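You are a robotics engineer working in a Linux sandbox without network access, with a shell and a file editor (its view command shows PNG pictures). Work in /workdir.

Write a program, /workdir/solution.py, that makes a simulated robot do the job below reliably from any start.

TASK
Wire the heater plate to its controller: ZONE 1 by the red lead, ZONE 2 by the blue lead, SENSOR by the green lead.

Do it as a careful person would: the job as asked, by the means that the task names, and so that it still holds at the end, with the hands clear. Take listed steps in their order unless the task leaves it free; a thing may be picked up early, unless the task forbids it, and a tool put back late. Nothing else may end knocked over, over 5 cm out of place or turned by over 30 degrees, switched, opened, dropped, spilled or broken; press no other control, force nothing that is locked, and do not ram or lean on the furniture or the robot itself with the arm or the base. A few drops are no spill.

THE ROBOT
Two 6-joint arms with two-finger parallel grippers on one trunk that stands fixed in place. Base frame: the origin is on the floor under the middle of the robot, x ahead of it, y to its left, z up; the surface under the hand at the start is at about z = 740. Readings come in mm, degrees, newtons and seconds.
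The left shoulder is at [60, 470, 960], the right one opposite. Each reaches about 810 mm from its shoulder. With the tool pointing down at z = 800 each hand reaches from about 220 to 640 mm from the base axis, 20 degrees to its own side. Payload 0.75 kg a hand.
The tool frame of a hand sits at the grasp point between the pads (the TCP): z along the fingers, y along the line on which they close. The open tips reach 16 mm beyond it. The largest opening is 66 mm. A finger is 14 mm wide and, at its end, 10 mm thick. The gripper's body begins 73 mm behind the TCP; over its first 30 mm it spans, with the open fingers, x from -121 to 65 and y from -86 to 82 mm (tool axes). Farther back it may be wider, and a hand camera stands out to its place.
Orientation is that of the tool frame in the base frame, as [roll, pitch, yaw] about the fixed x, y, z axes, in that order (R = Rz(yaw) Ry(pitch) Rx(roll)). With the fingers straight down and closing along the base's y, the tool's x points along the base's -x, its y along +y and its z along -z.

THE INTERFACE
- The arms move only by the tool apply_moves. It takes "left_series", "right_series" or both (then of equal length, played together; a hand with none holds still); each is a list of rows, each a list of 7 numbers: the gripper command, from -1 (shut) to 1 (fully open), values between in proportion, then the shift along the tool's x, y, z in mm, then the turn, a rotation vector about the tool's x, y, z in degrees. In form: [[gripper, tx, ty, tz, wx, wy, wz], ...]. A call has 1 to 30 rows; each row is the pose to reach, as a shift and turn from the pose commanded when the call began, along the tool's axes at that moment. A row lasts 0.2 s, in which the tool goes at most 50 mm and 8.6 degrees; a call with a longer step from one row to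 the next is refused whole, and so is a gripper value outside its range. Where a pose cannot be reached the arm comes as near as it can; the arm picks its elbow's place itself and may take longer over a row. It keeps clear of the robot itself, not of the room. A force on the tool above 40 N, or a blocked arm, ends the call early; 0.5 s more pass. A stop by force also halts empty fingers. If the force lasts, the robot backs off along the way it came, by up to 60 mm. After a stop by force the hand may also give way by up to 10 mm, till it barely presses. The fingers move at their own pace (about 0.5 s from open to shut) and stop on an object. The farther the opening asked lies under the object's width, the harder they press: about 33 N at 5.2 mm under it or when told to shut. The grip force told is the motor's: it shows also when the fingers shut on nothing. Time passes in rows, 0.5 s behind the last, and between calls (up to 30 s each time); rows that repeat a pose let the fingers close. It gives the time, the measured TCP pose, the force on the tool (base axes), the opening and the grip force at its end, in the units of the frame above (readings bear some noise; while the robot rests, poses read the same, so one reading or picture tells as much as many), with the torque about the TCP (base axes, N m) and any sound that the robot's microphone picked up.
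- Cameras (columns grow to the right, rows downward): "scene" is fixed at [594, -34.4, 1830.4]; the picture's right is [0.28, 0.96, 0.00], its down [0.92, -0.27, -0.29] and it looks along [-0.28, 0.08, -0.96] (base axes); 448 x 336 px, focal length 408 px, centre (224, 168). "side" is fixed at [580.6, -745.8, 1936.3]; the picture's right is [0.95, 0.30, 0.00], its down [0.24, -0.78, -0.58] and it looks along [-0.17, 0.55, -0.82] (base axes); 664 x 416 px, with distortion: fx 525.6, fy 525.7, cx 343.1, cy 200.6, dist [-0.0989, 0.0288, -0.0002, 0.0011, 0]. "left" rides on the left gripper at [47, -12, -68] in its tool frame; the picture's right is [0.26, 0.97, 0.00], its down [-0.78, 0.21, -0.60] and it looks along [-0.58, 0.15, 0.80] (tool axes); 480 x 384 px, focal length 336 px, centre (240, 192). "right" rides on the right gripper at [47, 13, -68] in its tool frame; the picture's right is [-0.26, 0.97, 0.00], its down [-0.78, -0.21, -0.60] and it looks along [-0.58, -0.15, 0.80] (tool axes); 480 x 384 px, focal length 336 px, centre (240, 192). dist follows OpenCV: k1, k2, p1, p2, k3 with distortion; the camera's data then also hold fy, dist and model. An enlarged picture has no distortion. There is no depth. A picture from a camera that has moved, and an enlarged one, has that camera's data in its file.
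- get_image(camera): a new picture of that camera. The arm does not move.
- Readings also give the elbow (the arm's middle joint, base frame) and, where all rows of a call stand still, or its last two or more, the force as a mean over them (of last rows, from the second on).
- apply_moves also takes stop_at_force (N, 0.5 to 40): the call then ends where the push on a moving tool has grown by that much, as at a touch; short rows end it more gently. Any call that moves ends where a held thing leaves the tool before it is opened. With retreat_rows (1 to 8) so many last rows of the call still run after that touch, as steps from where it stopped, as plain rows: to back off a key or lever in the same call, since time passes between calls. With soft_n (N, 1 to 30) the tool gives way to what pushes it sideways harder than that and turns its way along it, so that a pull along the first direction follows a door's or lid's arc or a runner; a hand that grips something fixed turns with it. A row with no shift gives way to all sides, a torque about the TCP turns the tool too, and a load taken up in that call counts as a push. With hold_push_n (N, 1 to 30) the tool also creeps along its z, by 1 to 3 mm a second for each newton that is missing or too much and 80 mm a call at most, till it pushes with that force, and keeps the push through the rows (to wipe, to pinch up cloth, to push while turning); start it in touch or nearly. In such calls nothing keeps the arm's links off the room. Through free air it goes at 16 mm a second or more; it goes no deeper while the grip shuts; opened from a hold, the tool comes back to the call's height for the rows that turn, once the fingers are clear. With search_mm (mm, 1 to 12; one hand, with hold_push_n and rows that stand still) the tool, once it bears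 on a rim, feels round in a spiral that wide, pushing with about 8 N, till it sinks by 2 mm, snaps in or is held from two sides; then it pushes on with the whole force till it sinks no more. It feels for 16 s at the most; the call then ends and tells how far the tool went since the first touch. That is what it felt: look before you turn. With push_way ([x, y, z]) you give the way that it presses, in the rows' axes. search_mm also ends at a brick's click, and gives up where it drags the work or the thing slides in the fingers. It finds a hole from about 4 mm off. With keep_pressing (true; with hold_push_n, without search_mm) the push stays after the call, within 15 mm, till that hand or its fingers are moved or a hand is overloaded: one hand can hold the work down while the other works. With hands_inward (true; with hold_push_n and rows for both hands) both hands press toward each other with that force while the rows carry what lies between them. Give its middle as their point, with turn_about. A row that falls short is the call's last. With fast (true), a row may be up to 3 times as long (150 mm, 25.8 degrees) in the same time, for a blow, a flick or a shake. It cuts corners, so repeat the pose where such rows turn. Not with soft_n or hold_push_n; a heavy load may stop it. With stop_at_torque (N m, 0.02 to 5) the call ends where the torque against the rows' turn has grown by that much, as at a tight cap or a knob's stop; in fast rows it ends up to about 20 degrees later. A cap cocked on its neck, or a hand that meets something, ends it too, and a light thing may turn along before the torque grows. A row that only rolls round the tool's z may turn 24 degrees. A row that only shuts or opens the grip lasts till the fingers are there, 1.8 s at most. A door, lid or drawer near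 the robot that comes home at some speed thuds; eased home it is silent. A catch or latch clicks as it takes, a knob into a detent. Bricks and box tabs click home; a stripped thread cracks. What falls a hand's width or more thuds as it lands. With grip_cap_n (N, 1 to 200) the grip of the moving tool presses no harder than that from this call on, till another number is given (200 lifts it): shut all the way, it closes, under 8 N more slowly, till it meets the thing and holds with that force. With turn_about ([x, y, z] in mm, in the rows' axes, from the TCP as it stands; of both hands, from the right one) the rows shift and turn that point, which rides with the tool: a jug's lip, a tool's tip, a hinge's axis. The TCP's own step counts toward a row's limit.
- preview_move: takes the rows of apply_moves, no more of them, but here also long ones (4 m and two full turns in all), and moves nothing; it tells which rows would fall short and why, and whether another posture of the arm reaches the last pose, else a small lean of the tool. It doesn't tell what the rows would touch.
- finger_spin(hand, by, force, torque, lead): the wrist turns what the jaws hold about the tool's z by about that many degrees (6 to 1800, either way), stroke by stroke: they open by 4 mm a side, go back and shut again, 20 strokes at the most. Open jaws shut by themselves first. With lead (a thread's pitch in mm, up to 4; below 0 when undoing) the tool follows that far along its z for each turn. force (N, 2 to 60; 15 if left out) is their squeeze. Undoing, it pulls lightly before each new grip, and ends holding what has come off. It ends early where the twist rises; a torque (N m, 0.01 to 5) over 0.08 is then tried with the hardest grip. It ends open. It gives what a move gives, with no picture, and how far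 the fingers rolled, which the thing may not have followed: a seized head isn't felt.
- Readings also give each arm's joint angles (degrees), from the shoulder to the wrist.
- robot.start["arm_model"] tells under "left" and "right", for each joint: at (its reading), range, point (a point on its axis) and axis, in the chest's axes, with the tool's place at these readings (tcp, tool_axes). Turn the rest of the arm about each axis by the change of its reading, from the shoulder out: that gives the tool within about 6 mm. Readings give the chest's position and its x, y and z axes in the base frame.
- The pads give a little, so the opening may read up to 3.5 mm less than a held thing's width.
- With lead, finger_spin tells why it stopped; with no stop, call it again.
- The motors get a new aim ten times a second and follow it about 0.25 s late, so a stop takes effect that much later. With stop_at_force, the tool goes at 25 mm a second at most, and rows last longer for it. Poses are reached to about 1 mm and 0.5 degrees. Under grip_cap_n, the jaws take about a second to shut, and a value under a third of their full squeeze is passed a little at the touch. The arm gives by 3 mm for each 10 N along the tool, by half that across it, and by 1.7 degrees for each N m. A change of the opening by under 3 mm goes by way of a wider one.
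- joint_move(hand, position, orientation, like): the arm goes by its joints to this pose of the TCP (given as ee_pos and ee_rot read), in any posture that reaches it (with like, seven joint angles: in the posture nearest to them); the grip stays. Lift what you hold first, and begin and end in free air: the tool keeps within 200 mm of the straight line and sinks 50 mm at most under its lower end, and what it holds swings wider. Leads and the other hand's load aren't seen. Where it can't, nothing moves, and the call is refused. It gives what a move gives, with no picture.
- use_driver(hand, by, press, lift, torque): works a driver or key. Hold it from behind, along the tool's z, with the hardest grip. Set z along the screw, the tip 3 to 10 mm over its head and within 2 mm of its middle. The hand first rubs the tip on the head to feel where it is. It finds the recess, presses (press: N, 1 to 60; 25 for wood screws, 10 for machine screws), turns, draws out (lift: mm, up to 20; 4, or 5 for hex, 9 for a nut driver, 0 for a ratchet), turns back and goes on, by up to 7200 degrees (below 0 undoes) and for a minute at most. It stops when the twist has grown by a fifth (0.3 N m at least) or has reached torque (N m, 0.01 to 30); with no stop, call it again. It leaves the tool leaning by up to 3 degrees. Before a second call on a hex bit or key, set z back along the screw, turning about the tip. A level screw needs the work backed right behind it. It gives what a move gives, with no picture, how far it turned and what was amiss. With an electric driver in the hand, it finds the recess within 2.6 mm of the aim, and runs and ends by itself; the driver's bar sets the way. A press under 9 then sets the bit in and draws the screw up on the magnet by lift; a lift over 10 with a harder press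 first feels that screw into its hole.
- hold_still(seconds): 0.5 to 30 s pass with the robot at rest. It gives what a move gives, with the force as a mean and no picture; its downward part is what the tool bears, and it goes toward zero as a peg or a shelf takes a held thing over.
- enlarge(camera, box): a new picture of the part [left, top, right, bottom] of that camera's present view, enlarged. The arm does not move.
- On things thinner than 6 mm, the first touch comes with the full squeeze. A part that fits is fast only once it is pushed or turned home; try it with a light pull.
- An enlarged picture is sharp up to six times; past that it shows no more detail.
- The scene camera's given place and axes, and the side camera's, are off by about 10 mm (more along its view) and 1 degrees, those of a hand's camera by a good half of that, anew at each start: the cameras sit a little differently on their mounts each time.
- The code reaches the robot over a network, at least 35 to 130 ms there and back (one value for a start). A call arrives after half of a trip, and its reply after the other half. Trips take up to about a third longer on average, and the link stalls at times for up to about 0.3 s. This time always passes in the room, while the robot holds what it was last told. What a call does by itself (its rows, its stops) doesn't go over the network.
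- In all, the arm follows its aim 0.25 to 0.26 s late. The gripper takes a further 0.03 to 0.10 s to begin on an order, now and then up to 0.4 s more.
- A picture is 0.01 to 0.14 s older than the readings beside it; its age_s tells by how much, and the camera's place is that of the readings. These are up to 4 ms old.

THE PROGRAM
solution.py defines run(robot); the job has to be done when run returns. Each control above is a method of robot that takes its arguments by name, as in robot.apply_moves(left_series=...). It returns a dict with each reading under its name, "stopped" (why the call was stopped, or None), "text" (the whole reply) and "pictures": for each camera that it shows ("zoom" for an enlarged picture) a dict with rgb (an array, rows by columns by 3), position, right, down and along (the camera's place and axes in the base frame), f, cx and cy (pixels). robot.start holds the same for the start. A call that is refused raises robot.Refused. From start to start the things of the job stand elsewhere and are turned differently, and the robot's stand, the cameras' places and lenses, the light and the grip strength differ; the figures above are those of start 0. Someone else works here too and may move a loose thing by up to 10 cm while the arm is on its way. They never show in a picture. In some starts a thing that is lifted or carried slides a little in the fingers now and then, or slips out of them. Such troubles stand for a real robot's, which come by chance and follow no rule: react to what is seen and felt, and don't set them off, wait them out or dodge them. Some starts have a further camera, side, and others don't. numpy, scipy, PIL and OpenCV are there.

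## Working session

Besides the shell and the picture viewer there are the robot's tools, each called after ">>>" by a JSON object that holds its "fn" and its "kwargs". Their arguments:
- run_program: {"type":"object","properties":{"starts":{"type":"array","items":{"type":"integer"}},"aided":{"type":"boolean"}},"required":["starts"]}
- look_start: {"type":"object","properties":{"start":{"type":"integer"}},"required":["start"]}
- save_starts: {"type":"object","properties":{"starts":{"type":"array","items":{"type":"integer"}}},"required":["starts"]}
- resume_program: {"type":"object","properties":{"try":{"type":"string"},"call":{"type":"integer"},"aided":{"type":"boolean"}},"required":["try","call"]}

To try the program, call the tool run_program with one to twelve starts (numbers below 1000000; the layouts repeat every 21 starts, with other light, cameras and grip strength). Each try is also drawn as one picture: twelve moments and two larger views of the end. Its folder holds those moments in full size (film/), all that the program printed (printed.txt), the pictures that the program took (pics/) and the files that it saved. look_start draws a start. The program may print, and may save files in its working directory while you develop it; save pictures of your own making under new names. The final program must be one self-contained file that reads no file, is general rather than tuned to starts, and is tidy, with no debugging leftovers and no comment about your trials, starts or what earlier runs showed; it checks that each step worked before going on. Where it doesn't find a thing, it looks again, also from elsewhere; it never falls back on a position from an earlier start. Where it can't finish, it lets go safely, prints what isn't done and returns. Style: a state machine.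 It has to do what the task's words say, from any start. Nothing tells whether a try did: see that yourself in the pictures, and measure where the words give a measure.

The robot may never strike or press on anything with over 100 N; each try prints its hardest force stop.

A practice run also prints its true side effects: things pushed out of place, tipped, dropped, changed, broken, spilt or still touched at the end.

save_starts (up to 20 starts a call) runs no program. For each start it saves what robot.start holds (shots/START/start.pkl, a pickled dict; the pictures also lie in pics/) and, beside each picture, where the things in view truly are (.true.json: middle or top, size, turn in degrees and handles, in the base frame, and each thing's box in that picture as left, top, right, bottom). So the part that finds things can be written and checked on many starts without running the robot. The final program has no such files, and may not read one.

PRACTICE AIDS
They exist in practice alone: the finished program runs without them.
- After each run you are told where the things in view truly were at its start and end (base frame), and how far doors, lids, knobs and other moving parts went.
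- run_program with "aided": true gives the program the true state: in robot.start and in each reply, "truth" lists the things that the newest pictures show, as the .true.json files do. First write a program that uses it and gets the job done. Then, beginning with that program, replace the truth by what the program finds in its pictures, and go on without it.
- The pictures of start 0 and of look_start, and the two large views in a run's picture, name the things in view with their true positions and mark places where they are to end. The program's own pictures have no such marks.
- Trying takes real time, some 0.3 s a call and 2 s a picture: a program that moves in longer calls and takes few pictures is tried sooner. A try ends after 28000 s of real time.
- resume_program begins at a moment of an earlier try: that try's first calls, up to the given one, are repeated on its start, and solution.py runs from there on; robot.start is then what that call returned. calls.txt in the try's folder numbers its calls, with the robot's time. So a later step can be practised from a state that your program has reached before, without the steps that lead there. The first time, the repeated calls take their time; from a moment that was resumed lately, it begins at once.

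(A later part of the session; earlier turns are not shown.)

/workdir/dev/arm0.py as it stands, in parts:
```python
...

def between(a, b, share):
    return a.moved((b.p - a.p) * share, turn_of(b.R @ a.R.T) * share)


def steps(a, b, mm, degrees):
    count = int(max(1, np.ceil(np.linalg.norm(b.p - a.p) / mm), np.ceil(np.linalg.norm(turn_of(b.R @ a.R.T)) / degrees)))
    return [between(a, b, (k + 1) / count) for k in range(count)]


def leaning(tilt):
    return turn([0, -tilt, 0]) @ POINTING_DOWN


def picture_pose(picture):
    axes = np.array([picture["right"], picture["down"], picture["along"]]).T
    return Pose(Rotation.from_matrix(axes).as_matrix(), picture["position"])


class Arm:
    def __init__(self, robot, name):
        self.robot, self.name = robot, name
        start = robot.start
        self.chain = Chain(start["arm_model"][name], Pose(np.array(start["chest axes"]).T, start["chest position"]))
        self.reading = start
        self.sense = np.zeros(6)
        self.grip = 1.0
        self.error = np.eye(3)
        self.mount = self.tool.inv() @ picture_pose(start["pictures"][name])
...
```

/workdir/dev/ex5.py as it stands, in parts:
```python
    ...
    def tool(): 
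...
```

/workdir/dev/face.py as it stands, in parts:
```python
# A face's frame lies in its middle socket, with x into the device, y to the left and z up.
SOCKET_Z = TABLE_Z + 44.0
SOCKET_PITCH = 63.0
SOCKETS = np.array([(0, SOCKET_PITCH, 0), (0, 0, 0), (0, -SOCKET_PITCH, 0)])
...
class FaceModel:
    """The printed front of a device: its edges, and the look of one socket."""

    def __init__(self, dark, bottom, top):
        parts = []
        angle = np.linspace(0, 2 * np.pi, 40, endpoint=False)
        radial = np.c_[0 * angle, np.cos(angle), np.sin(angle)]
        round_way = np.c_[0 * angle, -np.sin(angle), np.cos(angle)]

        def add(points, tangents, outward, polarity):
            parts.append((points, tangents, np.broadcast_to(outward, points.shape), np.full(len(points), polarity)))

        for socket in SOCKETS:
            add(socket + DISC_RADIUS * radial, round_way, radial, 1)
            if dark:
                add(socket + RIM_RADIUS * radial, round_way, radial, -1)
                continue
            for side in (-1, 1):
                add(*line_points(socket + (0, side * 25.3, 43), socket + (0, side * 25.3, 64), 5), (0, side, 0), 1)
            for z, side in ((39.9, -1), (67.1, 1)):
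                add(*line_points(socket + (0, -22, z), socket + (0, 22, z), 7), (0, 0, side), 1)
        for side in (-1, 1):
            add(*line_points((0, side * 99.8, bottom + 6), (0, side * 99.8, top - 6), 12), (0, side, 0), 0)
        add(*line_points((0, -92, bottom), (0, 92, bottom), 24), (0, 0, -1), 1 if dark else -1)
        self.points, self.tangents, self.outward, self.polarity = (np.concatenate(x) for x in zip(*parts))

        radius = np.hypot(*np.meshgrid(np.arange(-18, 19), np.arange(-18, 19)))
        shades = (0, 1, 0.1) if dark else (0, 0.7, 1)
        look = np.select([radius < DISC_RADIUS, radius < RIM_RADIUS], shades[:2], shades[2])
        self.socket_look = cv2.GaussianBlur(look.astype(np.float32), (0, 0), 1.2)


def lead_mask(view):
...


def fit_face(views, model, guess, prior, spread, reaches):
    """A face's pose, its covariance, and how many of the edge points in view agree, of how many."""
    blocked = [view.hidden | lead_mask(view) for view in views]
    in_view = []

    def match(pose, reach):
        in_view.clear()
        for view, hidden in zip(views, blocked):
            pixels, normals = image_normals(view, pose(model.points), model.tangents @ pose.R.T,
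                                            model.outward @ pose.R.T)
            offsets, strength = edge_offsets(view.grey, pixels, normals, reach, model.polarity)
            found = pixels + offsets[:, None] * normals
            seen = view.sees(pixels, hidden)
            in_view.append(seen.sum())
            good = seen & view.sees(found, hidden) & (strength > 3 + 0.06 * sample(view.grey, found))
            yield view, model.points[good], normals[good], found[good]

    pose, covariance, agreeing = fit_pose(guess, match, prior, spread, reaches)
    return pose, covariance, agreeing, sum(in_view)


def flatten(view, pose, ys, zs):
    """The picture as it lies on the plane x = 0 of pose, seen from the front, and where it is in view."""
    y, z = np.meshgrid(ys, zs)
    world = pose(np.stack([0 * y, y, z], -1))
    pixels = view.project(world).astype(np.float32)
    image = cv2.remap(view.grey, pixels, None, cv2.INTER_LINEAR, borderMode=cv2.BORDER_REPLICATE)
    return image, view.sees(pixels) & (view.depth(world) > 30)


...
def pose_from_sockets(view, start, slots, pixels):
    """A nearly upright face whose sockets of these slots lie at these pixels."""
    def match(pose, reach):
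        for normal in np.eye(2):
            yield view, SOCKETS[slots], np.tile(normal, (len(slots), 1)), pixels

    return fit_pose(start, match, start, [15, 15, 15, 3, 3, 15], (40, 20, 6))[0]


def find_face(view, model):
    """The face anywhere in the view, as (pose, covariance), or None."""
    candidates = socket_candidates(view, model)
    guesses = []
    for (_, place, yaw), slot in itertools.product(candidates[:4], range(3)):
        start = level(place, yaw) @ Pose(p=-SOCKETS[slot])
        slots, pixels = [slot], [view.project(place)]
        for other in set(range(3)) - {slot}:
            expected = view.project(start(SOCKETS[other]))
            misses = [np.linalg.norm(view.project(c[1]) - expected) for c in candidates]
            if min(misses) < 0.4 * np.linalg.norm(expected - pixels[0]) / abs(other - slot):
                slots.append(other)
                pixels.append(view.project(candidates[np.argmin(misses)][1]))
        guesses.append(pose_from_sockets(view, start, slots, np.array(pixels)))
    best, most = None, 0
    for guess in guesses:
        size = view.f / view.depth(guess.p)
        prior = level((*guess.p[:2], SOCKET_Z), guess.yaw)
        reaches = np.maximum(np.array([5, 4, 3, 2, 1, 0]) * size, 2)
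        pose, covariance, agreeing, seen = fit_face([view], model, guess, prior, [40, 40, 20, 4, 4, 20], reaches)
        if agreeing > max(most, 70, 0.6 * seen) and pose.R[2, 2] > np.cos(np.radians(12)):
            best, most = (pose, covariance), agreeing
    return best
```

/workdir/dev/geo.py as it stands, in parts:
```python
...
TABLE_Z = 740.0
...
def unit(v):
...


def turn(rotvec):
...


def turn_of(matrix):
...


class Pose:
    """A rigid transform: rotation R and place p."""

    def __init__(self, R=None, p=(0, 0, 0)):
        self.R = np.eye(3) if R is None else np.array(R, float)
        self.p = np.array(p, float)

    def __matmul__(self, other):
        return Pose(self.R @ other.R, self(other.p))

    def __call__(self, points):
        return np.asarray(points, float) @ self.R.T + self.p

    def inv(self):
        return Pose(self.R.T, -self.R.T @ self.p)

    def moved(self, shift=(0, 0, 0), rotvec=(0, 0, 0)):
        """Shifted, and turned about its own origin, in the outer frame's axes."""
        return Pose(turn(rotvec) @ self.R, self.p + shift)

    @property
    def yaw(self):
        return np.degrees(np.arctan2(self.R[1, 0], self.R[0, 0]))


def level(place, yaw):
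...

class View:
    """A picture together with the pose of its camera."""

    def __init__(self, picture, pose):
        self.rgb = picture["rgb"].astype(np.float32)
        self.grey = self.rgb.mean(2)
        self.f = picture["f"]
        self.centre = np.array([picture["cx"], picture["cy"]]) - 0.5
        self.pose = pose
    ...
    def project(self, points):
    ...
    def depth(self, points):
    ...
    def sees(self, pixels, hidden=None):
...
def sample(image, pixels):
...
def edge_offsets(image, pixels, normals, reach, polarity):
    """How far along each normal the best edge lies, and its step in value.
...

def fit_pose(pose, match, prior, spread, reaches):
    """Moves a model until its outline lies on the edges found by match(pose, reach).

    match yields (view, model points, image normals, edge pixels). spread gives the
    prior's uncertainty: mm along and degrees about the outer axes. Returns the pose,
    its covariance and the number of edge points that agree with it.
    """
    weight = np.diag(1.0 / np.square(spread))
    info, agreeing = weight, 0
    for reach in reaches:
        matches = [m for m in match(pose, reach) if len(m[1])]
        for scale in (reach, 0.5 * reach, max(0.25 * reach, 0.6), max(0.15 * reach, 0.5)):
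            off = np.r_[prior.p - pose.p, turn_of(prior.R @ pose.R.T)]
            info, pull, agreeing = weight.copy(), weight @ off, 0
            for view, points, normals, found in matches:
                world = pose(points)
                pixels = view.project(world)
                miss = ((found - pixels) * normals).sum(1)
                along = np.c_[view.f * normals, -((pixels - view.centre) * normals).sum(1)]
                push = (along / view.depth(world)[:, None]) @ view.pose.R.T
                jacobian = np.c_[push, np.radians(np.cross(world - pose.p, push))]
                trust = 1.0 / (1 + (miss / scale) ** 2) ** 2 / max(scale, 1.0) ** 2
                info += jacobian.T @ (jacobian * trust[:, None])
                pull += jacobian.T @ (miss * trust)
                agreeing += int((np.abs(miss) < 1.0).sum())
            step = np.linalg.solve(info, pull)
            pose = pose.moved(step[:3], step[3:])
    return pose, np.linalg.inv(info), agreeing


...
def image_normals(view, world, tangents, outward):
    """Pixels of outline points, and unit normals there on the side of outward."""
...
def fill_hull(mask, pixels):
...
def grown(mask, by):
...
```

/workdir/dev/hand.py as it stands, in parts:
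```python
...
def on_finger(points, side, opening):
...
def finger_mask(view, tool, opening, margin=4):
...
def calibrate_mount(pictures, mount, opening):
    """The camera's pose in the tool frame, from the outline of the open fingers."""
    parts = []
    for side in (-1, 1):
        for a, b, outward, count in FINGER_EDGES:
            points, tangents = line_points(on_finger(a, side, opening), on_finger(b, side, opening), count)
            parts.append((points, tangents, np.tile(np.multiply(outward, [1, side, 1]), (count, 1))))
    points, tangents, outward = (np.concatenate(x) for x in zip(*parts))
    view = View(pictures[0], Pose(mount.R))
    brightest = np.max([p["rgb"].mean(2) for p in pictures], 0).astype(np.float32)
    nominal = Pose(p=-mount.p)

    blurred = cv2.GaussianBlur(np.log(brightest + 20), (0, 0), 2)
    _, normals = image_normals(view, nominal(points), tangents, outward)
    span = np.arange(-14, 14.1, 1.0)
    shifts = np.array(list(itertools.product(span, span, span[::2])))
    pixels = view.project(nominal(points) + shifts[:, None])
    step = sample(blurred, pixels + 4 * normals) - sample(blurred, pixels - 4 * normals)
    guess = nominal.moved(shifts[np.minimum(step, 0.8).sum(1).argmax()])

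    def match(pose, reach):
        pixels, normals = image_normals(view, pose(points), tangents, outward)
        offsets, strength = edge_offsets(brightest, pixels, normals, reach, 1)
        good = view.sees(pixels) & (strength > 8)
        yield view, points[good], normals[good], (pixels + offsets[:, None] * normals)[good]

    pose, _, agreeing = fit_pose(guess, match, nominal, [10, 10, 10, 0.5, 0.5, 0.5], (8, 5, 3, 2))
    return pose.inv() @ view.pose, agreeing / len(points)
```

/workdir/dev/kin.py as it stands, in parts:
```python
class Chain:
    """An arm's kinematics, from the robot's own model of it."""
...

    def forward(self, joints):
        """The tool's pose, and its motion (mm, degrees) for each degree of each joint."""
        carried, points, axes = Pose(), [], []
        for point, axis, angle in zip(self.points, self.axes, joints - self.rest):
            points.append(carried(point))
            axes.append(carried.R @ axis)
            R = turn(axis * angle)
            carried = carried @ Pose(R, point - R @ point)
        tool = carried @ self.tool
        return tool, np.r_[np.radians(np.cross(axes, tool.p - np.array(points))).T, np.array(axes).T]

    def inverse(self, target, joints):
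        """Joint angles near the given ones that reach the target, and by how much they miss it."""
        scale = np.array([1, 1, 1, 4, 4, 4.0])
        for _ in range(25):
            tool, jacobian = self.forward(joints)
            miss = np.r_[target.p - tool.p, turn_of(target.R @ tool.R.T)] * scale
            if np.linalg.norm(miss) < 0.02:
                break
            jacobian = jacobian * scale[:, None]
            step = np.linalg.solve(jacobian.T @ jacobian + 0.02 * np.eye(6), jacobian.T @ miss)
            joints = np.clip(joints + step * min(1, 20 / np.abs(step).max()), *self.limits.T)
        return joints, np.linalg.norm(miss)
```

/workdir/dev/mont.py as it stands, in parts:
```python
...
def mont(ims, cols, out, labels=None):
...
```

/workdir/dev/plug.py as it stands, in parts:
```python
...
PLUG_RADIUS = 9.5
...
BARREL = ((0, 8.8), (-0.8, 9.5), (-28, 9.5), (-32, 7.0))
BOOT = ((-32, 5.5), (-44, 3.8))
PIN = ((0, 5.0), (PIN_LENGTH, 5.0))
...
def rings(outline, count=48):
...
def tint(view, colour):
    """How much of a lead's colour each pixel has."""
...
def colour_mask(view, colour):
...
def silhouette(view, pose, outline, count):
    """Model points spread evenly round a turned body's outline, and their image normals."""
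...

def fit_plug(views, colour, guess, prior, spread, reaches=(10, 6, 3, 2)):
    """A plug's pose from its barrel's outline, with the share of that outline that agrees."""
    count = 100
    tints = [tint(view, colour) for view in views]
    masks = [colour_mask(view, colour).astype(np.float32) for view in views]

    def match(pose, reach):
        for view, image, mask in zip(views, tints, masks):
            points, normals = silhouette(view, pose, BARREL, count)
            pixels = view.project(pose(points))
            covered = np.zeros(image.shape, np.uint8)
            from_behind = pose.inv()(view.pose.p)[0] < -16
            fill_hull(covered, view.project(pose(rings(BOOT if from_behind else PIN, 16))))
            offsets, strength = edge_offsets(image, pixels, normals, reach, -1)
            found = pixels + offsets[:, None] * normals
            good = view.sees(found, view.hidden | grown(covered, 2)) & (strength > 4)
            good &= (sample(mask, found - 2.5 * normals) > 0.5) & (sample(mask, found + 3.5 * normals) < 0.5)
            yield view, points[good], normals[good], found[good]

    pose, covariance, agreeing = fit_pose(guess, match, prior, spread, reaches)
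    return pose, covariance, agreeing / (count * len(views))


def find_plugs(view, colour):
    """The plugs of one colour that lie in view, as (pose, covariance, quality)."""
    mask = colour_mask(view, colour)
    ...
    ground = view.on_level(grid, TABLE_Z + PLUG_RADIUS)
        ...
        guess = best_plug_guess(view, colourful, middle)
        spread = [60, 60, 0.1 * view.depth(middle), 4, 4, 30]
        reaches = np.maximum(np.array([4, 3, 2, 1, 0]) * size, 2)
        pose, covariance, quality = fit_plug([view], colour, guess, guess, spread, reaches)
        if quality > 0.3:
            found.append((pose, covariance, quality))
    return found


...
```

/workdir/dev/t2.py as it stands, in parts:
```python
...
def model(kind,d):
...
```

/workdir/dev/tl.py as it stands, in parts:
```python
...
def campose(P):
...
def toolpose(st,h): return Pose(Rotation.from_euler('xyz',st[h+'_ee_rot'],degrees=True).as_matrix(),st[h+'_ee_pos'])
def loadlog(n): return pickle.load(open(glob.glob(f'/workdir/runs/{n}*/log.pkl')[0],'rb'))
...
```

```bash
cd /workdir/dev; python3 - <<'EOF'
s=open('geo.py').read()
s=s.replace('''def fit_pose(pose, match, prior, spread, reaches):
    """Moves a model until its outline lies on the edges found by match(pose, reach).

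    match yields (view, model points, image normals, edge pixels). spread gives the
    prior's uncertainty: mm along and degrees about the outer axes. Returns the pose,
    its covariance and the number of edge points that agree with it.
    """
    weight = np.diag(1.0 / np.square(spread))
''','''def variances(*spread):
    return np.diag(np.square(np.array(spread, float)))


def fit_pose(pose, match, prior, covariance, reaches, noise=1.0):
    """Moves a model until its outline lies on the edges found by match(pose, reach).

    match yields (view, model points, image normals, edge pixels). The prior's covariance is
    in mm along and degrees about the outer axes; noise is an edge's error in pixels. Returns
    the pose, its covariance and the number of edge points that agree with it.
    """
    weight = np.linalg.inv(covariance)
''')
s=s.replace("off = np.r_[prior.p - pose.p, turn_of(prior.R @ pose.R.T)]","off = pose.way_to(prior)")
s=s.replace("/ max(scale, 1.0) ** 2","/ max(scale, noise) ** 2")
s=s.replace('''    @property
    def yaw(self):''','''    def way_to(self, other):
        """The shift and turn with which moved gives the other pose."""
        return np.r_[other.p - self.p, turn_of(other.R @ self.R.T)]

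    @property
    def yaw(self):''')
open('geo.py','w').write(s)
s=open('hand.py').read()
s=s.replace("[10, 10, 10, 0.5, 0.5, 0.5]","variances(10, 10, 10, 0.5, 0.5, 0.5)")
open('hand.py','w').write(s)
s=open('plug.py').read()
a=s.index('def fit_plug'); b=s.index('def find_plugs')
s=s[:a]+'''def boot_seam(view, pose, count):
    """The arc where the dark boot meets the barrel, as seen from behind, with normals toward the boot."""
    eye = pose.inv()(view.pose.p)
    angle = np.arctan2(eye[2], eye[1]) + np.radians(np.linspace(-85, 85, count))
    radial = np.c_[0 * angle, np.cos(angle), np.sin(angle)]
    points = np.array([BOOT[0][0], 0, 0]) + BOOT[0][1] * radial
    tangents = np.cross([1, 0, 0], radial)
    return points, image_normals(view, pose(points), tangents @ pose.R.T, -radial @ pose.R.T)[1]


def fit_plug(view, colour, guess, covariance, reaches):
    """A plug's pose from its barrel's outline, with the share of that outline that agrees."""
    image, mask = tint(view, colour), colour_mask(view, colour).astype(np.float32)
    counts = []

    def edges(pose, points, normals, reach, hidden):
        pixels = view.project(pose(points))
        offsets, strength = edge_offsets(image, pixels, normals, reach, -1)
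        found = pixels + offsets[:, None] * normals
        good = view.sees(found, hidden) & (strength > 4)
        good &= (sample(mask, found - 2.5 * normals) > 0.5) & (sample(mask, found + 3.5 * normals) < 0.5)
        counts.append(len(points))
        return view, points[good], normals[good], found[good]

    def match(pose, reach):
        counts.clear()
        behind = pose.inv()(view.pose.p)[0] - BOOT[0][0]
        covered = np.zeros(image.shape, np.uint8)
        fill_hull(covered, view.project(pose(rings(BOOT if behind < 16 else PIN, 16))))
        yield edges(pose, *silhouette(view, pose, BARREL, 100), reach, view.hidden | grown(covered, 2))
        if behind < -0.5 * view.depth(pose.p) and view.depth(pose.p) < 0.6 * view.f:
            yield edges(pose, *boot_seam(view, pose, 24), reach, view.hidden)

    pose, _, agreeing = fit_pose(guess, match, guess, covariance, reaches)
    return pose, agreeing / sum(counts)


'''+s[b:]
s=s.replace('''        spread = [60, 60, 0.1 * view.depth(middle), 4, 4, 30]
''','''        covariance = variances(60, 60, 0.05 * view.depth(middle), 4, 4, 30)
''').replace('''        pose, covariance, quality = fit_plug([view], colour, guess, guess, spread, reaches)
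        if quality > 0.3:
            found.append((pose, covariance, quality))''','''        pose, quality = fit_plug(view, colour, guess, covariance, reaches)
        if quality > 0.3:
            found.append((pose, quality))''').replace("as (pose, covariance, quality)","as (pose, quality)")
s=s.replace("BOOT = ((-32, 5.5), (-44, 3.8))","BOOT = ((-32, 4.9), (-44, 3.9))")
open('plug.py','w').write(s)

s=open('face.py').read()
a=s.index('def fit_face'); b=s.index('def flatten')
s=s[:a]+'''def face_edges(view, model, pose):
    return image_normals(view, pose(model.points), model.tangents @ pose.R.T, model.outward @ pose.R.T)


def fit_face(view, model, guess, prior, covariance, reaches, noise=1.0):
    """A face's pose, its covariance, and how many of the edge points in view agree, of how many."""
    hidden = view.hidden | lead_mask(view)

    def match(pose, reach):
        pixels, normals = face_edges(view, model, pose)
        offsets, strength = edge_offsets(view.grey, pixels, normals, reach, model.polarity)
        found = pixels + offsets[:, None] * normals
        good = view.sees(pixels, hidden) & view.sees(found, hidden) & (strength > 2 + 0.06 * sample(view.grey, found))
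        yield view, model.points[good], normals[good], found[good]

    pose, covariance, agreeing = fit_pose(guess, match, prior, covariance, reaches, noise)
    return pose, covariance, agreeing, view.sees(view.project(pose(model.points)), hidden).sum()


def track_face(view, model, prior, covariance):
    """As fit_face, for a face that is known to about a centimetre."""
    hidden = view.hidden | lead_mask(view)
    blurred = cv2.GaussianBlur(np.log(view.grey + 10), (0, 0), 1.5)
    _, normals = face_edges(view, model, prior)
    span = np.linspace(-3, 3, 21) * np.sqrt(np.trace(covariance[:3, :3]) / 3).clip(1.5, 5)
    shifts = np.array(list(itertools.product(span, span, [0]))) @ view.pose.R.T
    pixels = view.project(prior(model.points) + shifts[:, None])
    step = (sample(blurred, pixels + 2.5 * normals) - sample(blurred, pixels - 2.5 * normals)) * model.polarity
    guess = prior.moved(shifts[(np.clip(step, -0.5, 0.5) * view.sees(pixels, hidden)).sum(1).argmax()])
    return fit_face(view, model, guess, prior, covariance, (6, 4, 3, 2), noise=2.5)


'''+s[b:]
s=s.replace("[15, 15, 15, 3, 3, 15]","variances(15, 15, 15, 3, 3, 15)")
s=s.replace('''        pose, covariance, agreeing, seen = fit_face([view], model, guess, prior, [40, 40, 20, 4, 4, 20], reaches)''','''        pose, _, agreeing, seen = fit_face(view, model, guess, prior, variances(40, 40, 20, 4, 4, 20), reaches)''')
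s=s.replace("best, most = (pose, covariance), agreeing","best, most = pose, agreeing").replace('"""The face anywhere in the view, as (pose, covariance), or None."""','"""The pose of the face, wherever it is in the view, or None."""')
s=s.replace("SOCKET_Z = TABLE_Z + 44.0","SOCKET_Z = TABLE_Z + 44.5")
s=s.replace('''    def __init__(self, dark, bottom, top):
        parts = []''','''    def __init__(self, dark, bottom, top):
        self.dark = dark
        parts = []''')
s+='''

GLYPH_WIDTHS = {"Z": 61, "O": 78, "N": 72, "E": 67, "S": 67, "R": 72, " ": 28, "1": 56, "2": 56}


def lettering(text):
    """A word in bold capitals, light on dark."""
    cells = []
    for letter in text:
        cell = np.zeros((72, GLYPH_WIDTHS[letter]), np.float32)
        if letter != " ":
            ink = cv2.putText(np.zeros((160, 160), np.uint8), letter, (20, 130), cv2.FONT_HERSHEY_SIMPLEX, 4, 255, 14)
            x, y, width, height = cv2.boundingRect(ink)
            drawn = cell[:, 5:-22] if letter == "1" else cell[:, 5:-5]
            drawn[:] = cv2.resize(ink[y:y + height, x:x + width], drawn.shape[::-1], interpolation=cv2.INTER_AREA)
        cells.append(cell)
    return np.pad(np.hstack(cells), ((14, 14), (0, 0)))


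def label_likeness(view, model, face, labels):
    """How well each label fits the print over each socket."""
    likeness = np.zeros((len(labels), len(SOCKETS)))
    for slot, socket in enumerate(SOCKETS):
        image, seen = flatten(view, face @ Pose(p=socket), np.arange(34, -34, -0.4), np.arange(38, 15, -0.4))
        if seen.mean() < 0.9:
            continue
        image = image if model.dark else -image
        for (row, label), width, height in itertools.product(enumerate(labels), range(105, 160, 4), (30, 35, 40)):
            look = cv2.resize(lettering(label), (width, height), interpolation=cv2.INTER_AREA)
            match = cv2.matchTemplate(image, cv2.GaussianBlur(look, (0, 0), 1.2), cv2.TM_CCOEFF_NORMED)
            likeness[row, slot] = max(likeness[row, slot], match.max())
    return likeness
'''
open('face.py','w').write(s)
EOF
cat > t13.py <<'EOF'
from tl import *
import time
M={'left':FaceModel(False,-42,84),'right':FaceModel(True,-44.2,36)}
ims=[]
for s in (0,1,2,3,4,5):
  d=pickle.load(open(f'/workdir/shots/{s}/start.pkl','rb'))
  for h in M:
    P=d['pictures'][h]; tool=toolpose(d,h); m,q=calibrate_mount([P],tool.inv()@campose(P),66)
    v=View(P,tool@m); v.hidden=finger_mask(v,tool,66); f=find_face(v,M[h])
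    t=time.time(); print(s,h,label_likeness(v,M[h],f,['ZONE 1','ZONE 2','SENSOR']).ravel(),time.time()-t)
for k,h,d in loadlog('008'):
    if k!='pic' or d['tag']!='survey': continue
    T=Pose(*d['tool']); m,q=calibrate_mount([d['picture']],Pose(*d['mount']),66); v=View(d['picture'],T@m); f=find_face(v,M[h])
    print(h,label_likeness(v,M[h],f,['ZONE 1','ZONE 2','SENSOR']))
    ims.append(np.dstack([flatten(v,f,np.arange(100,-100,-.2),np.arange(40,-20,-.2))[0]]*3).astype(np.uint8))
ims.append(np.dstack([np.hstack([lettering(t) for t in ('ZONE 1','SENSOR')])]*3).astype(np.uint8))
mont(ims,1,'v.png')
EOF
python3 t13.py
```

```text
0 left [0.87 0.82 0.49 0.81 0.87 0.5  0.39 0.4  0.85] 0.5652391910552979
0 right [0.45 0.74 0.   0.45 0.7  0.   0.63 0.39 0.04] 0.5555117130279541
1 left [0.83 0.79 0.47 0.79 0.85 0.47 0.4  0.41 0.82] 0.621772289276123
1 right [0.8  0.52 0.86 0.85 0.52 0.82 0.44 0.84 0.44] 0.760810136795044
2 left [0.88 0.82 0.5  0.85 0.89 0.51 0.42 0.42 0.86] 1.0119762420654297
2 right [0.   0.52 0.79 0.   0.52 0.77 0.   0.77 0.41] 0.8068091869354248
3 left [0.81 0.78 0.44 0.8  0.82 0.44 0.45 0.4  0.75] 0.6528646945953369
3 right [0.   0.54 0.85 0.   0.56 0.83 0.   0.84 0.43] 0.5899779796600342
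4 left [0.82 0.81 0.41 0.8  0.86 0.42 0.4  0.43 0.77] 0.9794521331787109
4 right [0.76 0.49 0.74 0.8  0.51 0.74 0.43 0.75 0.4 ] 1.1445672512054443
5 left [0.82 0.77 0.48 0.8  0.83 0.49 0.4  0.43 0.77] 0.8296892642974854
5 right [0.7  0.45 0.77 0.72 0.49 0.73 0.39 0.67 0.41] 0.9931902885437012
left [[0.9  0.85 0.13]
 [0.88 0.93 0.18]
 [0.46 0.44 0.31]]
right [[0.52 0.55 0.86]
 [0.57 0.56 0.84]
 [0.42 0.84 0.44]]
```

View /workdir/dev/v.png

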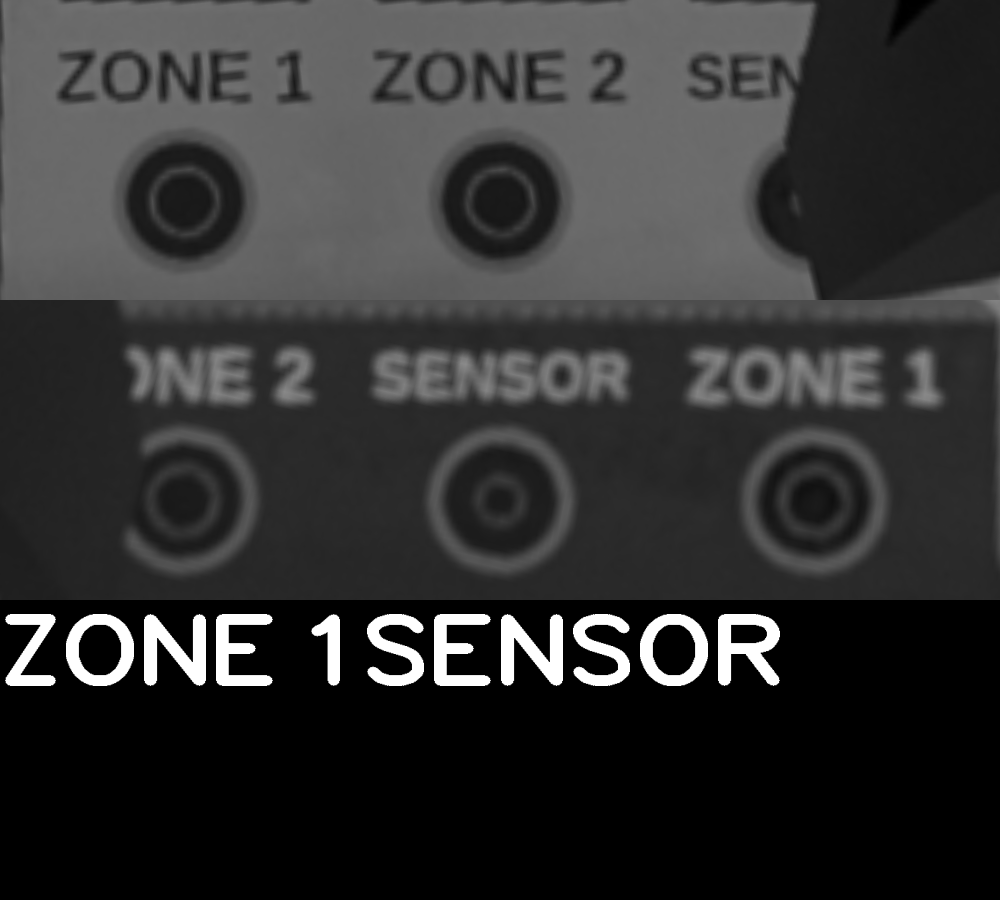

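```bash
cd /workdir/dev; df -h /workdir | tail -1; python3 - <<'EOF'
s=open('face.py').read()
a=s.index('def lettering')
s=s[:a]+'''def lettering(text):
    """A word in bold capitals, light on dark."""
    cells = []
    for letter in text:
        cell = np.zeros((72, GLYPH_WIDTHS[letter]), np.float32)
        if letter != " ":
            ink = cv2.putText(np.zeros((160, 160), np.uint8), letter, (20, 130), cv2.FONT_HERSHEY_SIMPLEX, 4, 255, 14)
            x, y, width, height = cv2.boundingRect(ink)
            drawn = cell[:, 5:-18] if letter == "1" else cell[:, 5:-5]
            drawn[:] = cv2.resize(ink[y:y + height, x:x + width], drawn.shape[::-1], interpolation=cv2.INTER_AREA)
        if letter == "1":
            cell[-11:, 6:-3] = 255
        cells.append(cell)
    return np.pad(np.hstack(cells), ((14, 14), (0, 0)))


def read_labels(view, model, face, labels):
    """The socket that bears each label, or None if the print isn't clear."""
    looks = [[cv2.GaussianBlur(cv2.resize(word, size, interpolation=cv2.INTER_AREA), (0, 0), 1.2)
              for size in itertools.product(range(121, 140, 3), (30, 35))] for word in map(lettering, labels)]
    likeness = np.zeros((len(labels), len(SOCKETS)))
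    for slot, socket in enumerate(SOCKETS):
        image, seen = flatten(view, face @ Pose(p=socket), np.arange(31, -31, -0.4), np.arange(36, 15, -0.4))
        if seen.mean() > 0.9:
            image = image if model.dark else -image
            likeness[:, slot] = [max(cv2.matchTemplate(image, look, cv2.TM_CCOEFF_NORMED).max() for look in sizes)
                                 for sizes in looks]
    rows = np.arange(len(labels))
    second, best = sorted(itertools.permutations(rows), key=lambda slots: likeness[rows, slots].sum())[-2:]
    margin = likeness[rows, best].sum() - likeness[rows, second].sum()
    return SOCKETS[list(best)] if likeness[rows, best].min() > 0.55 and margin > 0.04 else None
'''
open('face.py','w').write(s)
s=open('geo.py').read()
s=s.replace('''class View:''','''def between(a, b, share):
    return a.moved(*np.split(a.way_to(b) * share, 2))


def steps(a, b, mm, degrees):
    """Poses from a to b, no farther apart than that."""
    shift, rotvec = np.split(a.way_to(b), 2)
    count = int(np.ceil(max(np.linalg.norm(shift) / mm, np.linalg.norm(rotvec) / degrees, 1)))
    return [between(a, b, (k + 1) / count) for k in range(count)]


def distance(a, b):
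    return np.linalg.norm(a.p - b.p)


def angle_between(a, b):
    """Degrees between the x axes of two poses."""
    return np.degrees(np.arccos(np.clip(a.R[:, 0] @ b.R[:, 0], -1, 1)))


def unrolled(pose, up):
    """The pose turned about its x until its z is nearest to up."""
    left = unit(np.cross(up, pose.R[:, 0]))
    return Pose(np.c_[pose.R[:, 0], left, np.cross(pose.R[:, 0], left)], pose.p)


class View:''')
open('geo.py','w').write(s)
s=open('kin.py').read()
s=s.replace("miss = np.r_[target.p - tool.p, turn_of(target.R @ tool.R.T)] * scale","miss = tool.way_to(target) * scale")
s=s.replace('''
    def forward''','''        self.shoulder = self.points[1]
        self.wrist = self.tool.inv()(self.points[4])

    def stretch(self, tool):
        """How far the wrist is from the shoulder."""
        return np.linalg.norm(tool(self.wrist) - self.shoulder)

    def forward''',1)
open('kin.py','w').write(s)
EOF
cat > arm.py <<'EOF'


# Degrees by which each joint trails its command before its friction lets it follow.
PLAY = np.array([0.22, 1.0, 0.6, 0.25, 0.35, 0.25])
FULL_OPENING = 66.0
POINTING_DOWN = np.diag([-1.0, 1.0, -1.0])


class Stopped(Exception):
    """A move ended before its goal."""


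def leaning(tilt):
    """Fingers down, their tips swung forward by tilt."""
    return turn([0, -tilt, 0]) @ POINTING_DOWN


def picture_pose(picture):
    axes = np.array([picture["right"], picture["down"], picture["along"]]).T
    return Pose(Rotation.from_matrix(axes).as_matrix(), picture["position"])


class Link:
    """The robot, its latest readings and what it has heard."""

    def __init__(self, robot):
        self.robot, self.reading, self.heard = robot, robot.start, ""

    def play(self, hand, rows, **options):
        self.reading = self.robot.apply_moves(**{hand + "_series": rows}, **options)
        self.heard += str(self.reading.get("heard") or "")
        return self.reading["stopped"]


class Arm:
    """One arm with its camera. Poses are the tool's true ones, as far as they are known."""

    def __init__(self, link, name):
        start = link.reading
        self.link, self.name = link, name
        self.side = 1 if name == "left" else -1
        self.chain = Chain(start["arm_model"][name], Pose(np.array(start["chest axes"]).T, start["chest position"]))
        self.error = Pose()
        self.commanded = self.last_look = self.read
        self.grip = 1.0
        self.mount = self.read.inv() @ picture_pose(start["pictures"][name])

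    @property
    def joints(self):
        return np.array(self.link.reading[self.name + "_joint angles"])[self.chain.used]

    @property
    def read(self):
        return self.chain.forward(self.joints)[0]

    @property
    def tool(self):
        read = self.read
        return Pose(read.R @ self.error.R, read.p + self.error.p)

    @property
    def opening(self):
        return self.link.reading[self.name + "_grip_width"]

    def nudge(self, shift, rotvec):
        self.error = self.error.moved(shift, self.read.R.T @ rotvec)

    def as_read(self, tool):
        return Pose(tool.R @ self.error.R.T, tool.p - self.error.p)

    def reaches(self, tool):
        joints, miss = self.chain.inverse(self.as_read(tool), self.chain.rest)
        return miss < 1 and np.abs(joints[:, None] - self.chain.limits).min() > 4

    def command(self, aims, **options):
        """Commands these sets of joint angles, one after the other."""
        poses = [self.commanded]
        for aim in aims:
            poses += steps(poses[-1], self.chain.forward(aim)[0], 45, 8)
        for first in range(1, len(poses), 30):
            part = poses[first:first + 30]
            rows = [self.commanded.inv() @ pose for pose in part]
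            rows = [[float(x) for x in (self.grip, *row.p, *turn_of(row.R))] for row in rows]
            stopped = self.link.play(self.name, rows, **options)
            self.commanded = self.read if stopped else part[-1]
            if stopped:
                raise Stopped(stopped)

    def move(self, *goals, pace=30.0, way=None, **options):
        """Goes through the goals in straight lines, leading each joint by its play.

        With way, the last goal is reached so that the arm is ready to go on in that direction.
        """
        joints, last, aims = self.joints, self.read, []
        lead = np.clip(self.chain.inverse(self.commanded, joints)[0] - joints, -PLAY, PLAY)
        for goal in map(self.as_read, goals):
            for pose in steps(last, goal, pace, 6):
                ahead = self.chain.inverse(pose, joints)[0]
                lead = np.where(np.abs(ahead - joints) > 0.03, np.sign(ahead - joints) * PLAY, lead)
                joints = ahead
                aims.append(joints + lead)
            last = goal
        if way is not None:
            lead = np.sign(np.linalg.solve(self.chain.forward(joints)[1], np.r_[way, 0, 0, 0])) * PLAY
            aims[-1:] = [joints + lead * share for share in (-1.8, -1.8, -1.8, -0.5, 0.3, 0.75, 1)]
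        self.command(aims, **options)

    def relax(self):
        self.command([self.joints])

    def set_opening(self, width):
        grip = float(np.clip(2 * width / FULL_OPENING - 1, -1, 1))
        if grip != self.grip:
            self.grip = grip
            if self.link.play(self.name, [[grip, 0, 0, 0, 0, 0, 0]]):
                self.commanded = self.read

    def picture(self):
        return self.link.robot.get_image(camera=self.name)["pictures"][self.name]

    def view_of(self, picture):
        view = View(picture, self.tool @ self.mount)
        view.hidden = finger_mask(view, self.tool, self.opening)
        return view

    def look(self):
        return self.view_of(self.picture())
EOF
cat > world.py <<'EOF'


class Device:
    """A box with three labelled sockets in its front."""

    def __init__(self, name, model, size):
        self.name, self.model = name, model
        depth, width, height = size
        self.box = np.array([(0, -width / 2, TABLE_Z - SOCKET_Z), (depth, width / 2, TABLE_Z + height - SOCKET_Z)])
        self.pose = None
        self.sockets = {}
        self.seated = set()

    def nudge(self, shift, rotvec):
        if self.pose is not None:
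            self.pose = self.pose.moved(shift, rotvec)

    def socket(self, colour):
        return self.pose @ Pose(p=self.sockets[colour])

    def gap(self, points):
        """The least distance of the points from the box and the plugs in it; negative inside."""
        if self.pose is None:
            return np.inf
        points = self.pose.inv()(points)
        outside = np.maximum(self.box[0] - points, points - self.box[1])
        gaps = [np.linalg.norm(np.maximum(outside, 0), axis=1) + np.minimum(outside.max(1), 0)]
        for colour in self.seated:
            offset = points - self.sockets[colour]
            offset[:, 0] -= offset[:, 0].clip(-50, 0)
            gaps.append(np.linalg.norm(offset, axis=1) - PLUG_RADIUS)
        return np.min(gaps)


class Belief:
    """A Kalman filter over the poses of the devices and the errors in the hands' readings."""

    def __init__(self, arms, devices):
        self.rows = {member: slice(6 * k, 6 * k + 6) for k, member in enumerate(arms + devices)}
        self.covariance = np.kron(np.eye(len(self.rows)), variances(5, 5, 5, 3, 3, 3))

    def place(self, device, seen):
        """Starts afresh with a device that stands on the table about where it was seen."""
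        device.pose = level((*seen.p[:2], SOCKET_Z), seen.yaw)
        rows = self.rows[device]
        self.covariance[rows] = self.covariance[:, rows] = 0
        self.covariance[rows, rows] = variances(25, 25, 0.5, 0.2, 0.2, 10)

    def observe(self, arm, device, view, seen=None):
        """Corrects hand and device by a picture of the face; False if the face isn't where expected."""
        shift, rotvec = map(np.linalg.norm, np.split(arm.last_look.way_to(arm.read), 2))
        drift = [min(0.6 + 0.025 * shift + 0.06 * rotvec, 5)] * 3 + [min(0.15 + 0.005 * shift + 0.025 * rotvec, 2.5)] * 3
        self.covariance[self.rows[arm], self.rows[arm]] += variances(*drift)
        arm.last_look = arm.read

        effect = np.zeros((6, len(self.covariance)))
        effect[:, self.rows[device]] = np.eye(6)
        effect[:, self.rows[arm]] = -np.eye(6)
        effect[:, self.rows[arm]][:3, 3:] = np.radians(np.cross(np.eye(3), device.pose.p - arm.tool.p))
        before = effect @ self.covariance @ effect.T
        if seen is None:
            pose, after, agreeing, in_view = track_face(view, device.model, device.pose, before)
        else:
            pose, after, agreeing, in_view = fit_face(view, device.model, seen, device.pose, before, (3, 2, 2), 2.5)
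        if agreeing < max(16, 0.55 * in_view):
            return False

        gain = self.covariance @ effect.T @ np.linalg.inv(before)
        change = gain @ device.pose.way_to(pose)
        self.covariance -= gain @ (before - after) @ gain.T
        for member, rows in self.rows.items():
            member.nudge(*np.split(change[rows], 2))
        view.pose = arm.tool @ arm.mount
        return True
EOF
cat > plan.py <<'EOF'


def block(low, high):
    """Points that fill a box."""
    spans = [np.linspace(a, b, int(np.ceil((b - a) / 24)) + 1) for a, b in zip(low, high)]
    return np.array(list(itertools.product(*spans)))


# The hand behind its fingers, in the tool frame: rail, housing, its stalk, camera and wrist.
HAND_BODY = np.concatenate([
    block((-22, -86, -100), (22, 86, -73)), block((-119, -22, -130), (-72, 22, -87)),
    block((-72, -10, -128), (-30, 10, -108)), block((40, -26, -90), (65, 26, -68)),
    block((-32, -32, -200), (32, 32, -100))])
FINGER_BODY = np.concatenate([FINGER_TIP, np.add(FINGER_TIP, FINGER_WAIST) / 2, FINGER_WAIST, FINGER_ROOT])

PICK_OPENING = 34.0
TIP_SETBACK = 9.0
HOVER = Pose(p=(25, 0, -100))
CARRY_Z = TABLE_Z + 100
TILTS = (10, 16, 22, 28, 34, 40, 45)


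def clearance(devices, tool, opening):
    """The hand's least distance from the table and the devices. The fingers may come nearer."""
    body = tool(HAND_BODY)
    fingers = tool(np.concatenate([on_finger(FINGER_BODY, side, opening) for side in (-1, 1)]))
    return min(body[:, 2].min() - TABLE_Z, *(min(d.gap(body), d.gap(fingers) + 12) for d in devices))


def rolled(degrees):
    return Pose(turn([degrees, 0, 0]))


class Grasp:
    """A way to take a plug by its barrel: the hand tilted along it, perhaps rolled or facing its tail."""

    def __init__(self, tilt, roll=0, backward=False):
        self.tilt, self.roll = tilt, roll
        R = turn([0, 0, 180 * backward]) @ leaning(tilt)
        tips = np.array(FINGER_TIP) @ R.T
        rise = PICK_OPENING / 2 * abs(np.sin(np.radians(roll)))
        self.hold = Pose(R, (-TIP_SETBACK - tips[:, 0].max(), 0, rise - PLUG_RADIUS - tips[:, 2].min()))
        self.awkwardness = ((tilt - 27) / 12) ** 2 + (roll / 7) ** 2 + 6 * backward

    def at(self, plug):
        return plug @ rolled(self.roll) @ self.hold


def pose_cost(arm, devices, tool, opening, longest):
    """Grows as a pose stretches or cramps the arm, or brings the hand close to something."""
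    stretch, gap = arm.chain.stretch(tool), clearance(devices, tool, opening)
    if not 150 < stretch < longest or gap < 6:
        return np.inf
    return (max(stretch - longest + 120, 0) / 30) ** 2 / 2 + (max(240 - stretch, 0) / 40) ** 2 + (max(24 - gap, 0) / 6) ** 2


def pick_cost(arm, devices, grasp, plug):
    tool = grasp.at(plug)
    return (grasp.awkwardness + 0.5 * pose_cost(arm, devices, tool, PICK_OPENING, 596)
            + 0.5 * pose_cost(arm, devices, tool @ HOVER, PICK_OPENING, 596))


def best_roll(arm, devices, hold, socket):
    """The cost of plugging in with this hold, and the roll about the socket's axis that serves best."""
    return min(((roll / 22) ** 2 + pose_cost(arm, devices, socket @ rolled(roll) @ hold, 28, 576), roll)
               for roll in range(-42, 43, 7))


def plug_in_options(arms, devices, socket):
    options = [(best_roll(arm, devices, Grasp(tilt).hold, socket)[0], arm, tilt) for arm in arms for tilt in TILTS[1:]]
    return [option for option in options if np.isfinite(option[0])]


def cheapest(choices, possible=lambda *choice: True):
    """Of tuples that begin with a cost, the rest of the cheapest possible one."""
    for cost, *choice in sorted(choices, key=lambda c: c[0]):
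        if np.isfinite(cost) and possible(*choice):
            return choice
    return None


def direct_choices(options, devices, plug):
    return [(cost + pick_cost(arm, devices, grasp, plug), arm, grasp)
            for cost, arm, tilt in options for grasp in (Grasp(tilt, roll) for roll in (0, -12, 12))]


def plan_direct(options, devices, plug):
    """The arm and grasp that take the plug straight to its socket, or None."""
    return cheapest(direct_choices(options, devices, plug), lambda arm, grasp: arm.reaches(grasp.at(plug)))


def plan_relay(arms, options, devices, plug, obstacles):
    """An arm, a grasp and a free spot on the table from which the plug can then go straight to its socket."""
    spots = []
    for x, y, yaw in itertools.product((330, 370, 410), range(-240, 241, 40), (-35, 0, 35)):
        spot = level((x, y, TABLE_Z + PLUG_RADIUS), yaw)
        onward = min(cost + pick_cost(arm, devices, Grasp(tilt), spot) for cost, arm, tilt in options)
        crowding = sum(np.exp(-(distance(spot, other) / 60) ** 2) for other in obstacles)
        spots.append((onward + 10 * crowding + distance(spot, plug) / 150 + angle_between(spot, plug) / 45, spot))
    spots = sorted(spots, key=lambda s: s[0])[:40]
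    choices = []
    for arm, tilt, roll, backward in itertools.product(arms, TILTS, (0, -12, 12), (False, True)):
        grasp = Grasp(tilt, roll, backward)
        cost = pick_cost(arm, devices, grasp, plug)
        if np.isfinite(cost) and arm.reaches(grasp.at(plug)):
            choices += [(cost + onward + pose_cost(arm, devices, spot @ grasp.hold, PICK_OPENING, 590), arm, grasp, spot)
                        for onward, spot in spots]
    return cheapest(choices, lambda arm, grasp, spot: arm.reaches(spot @ grasp.hold))


def route(arm, devices, goal):
    """Poses that lead to the goal over the leads and round the devices."""
    start = arm.tool
    wanted = min(25, *(clearance(devices, pose, arm.opening) - 2 for pose in (start, goal)))
    routes = []
    for rise, back in ((0, 0), (0, 50), (0, 100), (60, 0), (60, 80), (0, 150), (130, 0), (130, 100)):
        height = max(start.p[2], goal.p[2], CARRY_Z) + rise
        middle = between(start, goal, 0.5).moved((-back, 0, 0))
        poses = [Pose(pose.R, (*pose.p[:2], height)) for pose in (start, middle, goal)] + [goal]
        passed = [pose for a, b in zip([start] + poses, poses) for pose in steps(a, b, 20, 10)]
        gap = min(min(clearance(devices, pose, arm.opening), wanted + 598 - arm.chain.stretch(pose)) for pose in passed)
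        if gap >= wanted:
            return poses
        routes.append((-gap, poses))
    return cheapest(routes)[0]


def viewpoint(arm, devices, device, swing):
    """A pose from which the hand's camera sees a whole face beyond the finger tips."""
    middle = device.pose((0, 0, 12))
    choices = []
    for yaw, tilt, away in itertools.product(range(-45, 46, 15), (25, 35, 45), (230, 270, 310)):
        R = turn([0, 0, device.pose.yaw + yaw]) @ leaning(tilt)
        tool = Pose(R, middle - R @ (arm.mount.p + away * unit(np.array([-0.3, 0.08 * arm.side, 0.95]))))
        cost = ((yaw - swing) / 20) ** 2 + ((tilt - 35) / 12) ** 2 + (away - 230) / 50
        choices.append((cost + 0.3 * pose_cost(arm, devices, tool, FULL_OPENING, 590), tool))
    choice = cheapest(choices, arm.reaches)
    return choice and choice[0]
EOF
cat > t14.py <<'EOF'
from tl import *
import time
for f in ('arm','world','plan'): exec(compile(open(f'{f}.py').read(),f,'exec'))
lay=pickle.load(open('lay.pkl','rb'))
class RB: pass
for s,l in lay.items():
    r=RB(); r.start=pickle.load(open(f'/workdir/shots/{s}/start.pkl','rb')); link=Link(r)
    arms=[Arm(link,'left'),Arm(link,'right')]
    C=Device('c',None,(150,200,130)); H=Device('h',None,(220,230,84)); D=[C,H]
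    C.pose=level(*l['heat controller'][:2]); H.pose=level(*l['heater plate'][:2])
    C.sockets=dict(zip(('red','blue','green'),SOCKETS)); H.sockets=dict(zip(('blue','green','red'),SOCKETS))
    o=f'{s:2d} '; t=time.time()
    for a,d in zip(arms,D): 
        if viewpoint(a,D,d,0) is None: o+=' NOVIEW'
    for c in ('red','blue','green'):
        for d,h in ((C,'left'),(H,'right')):
            plug=level(*l['plugs'][c,h]); opt=plug_in_options(arms,D,d.socket(c))
            if not opt: o+=' NONE'; continue
            ch=plan_direct(opt,D,plug)
            if not ch:
                a,g,spot=plan_relay(arms,opt,D,plug,[]); o+=f' RELAY({a.name[0]}{g.tilt} {spot.p[:2]} {spot.yaw:.0f})'; plug=spot; ch=plan_direct(opt,D,plug)
            a,g=ch; roll=best_roll(a,D,g.hold,d.socket(c))[1]; T=d.socket(c)@rolled(roll)@g.hold
            o+=f' |{a.name[0]} {g.tilt}/{g.roll}/{roll} D{a.chain.stretch(T):.0f} c{clearance(D,T,28):.0f} p{a.chain.stretch(g.at(plug)):.0f},{clearance(D,g.at(plug),34):.0f}'+('' if a.reaches(T) else '!!')
            d.seated.add(c)
    print(o,'%.0fs'%(time.time()-t))
EOF
python3 t14.py
```

```text
/dev/vda        252G  1.6G   80G   2% /Traceback (most recent call last):
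  File "/workdir/dev/t14.py", line 8, in <module>
    arms=[Arm(link,'left'),Arm(link,'right')]
          ~~~^^^^^^^^^^^^^
  File "arm", line 42, in __init__
KeyError: 'arm_model'
```

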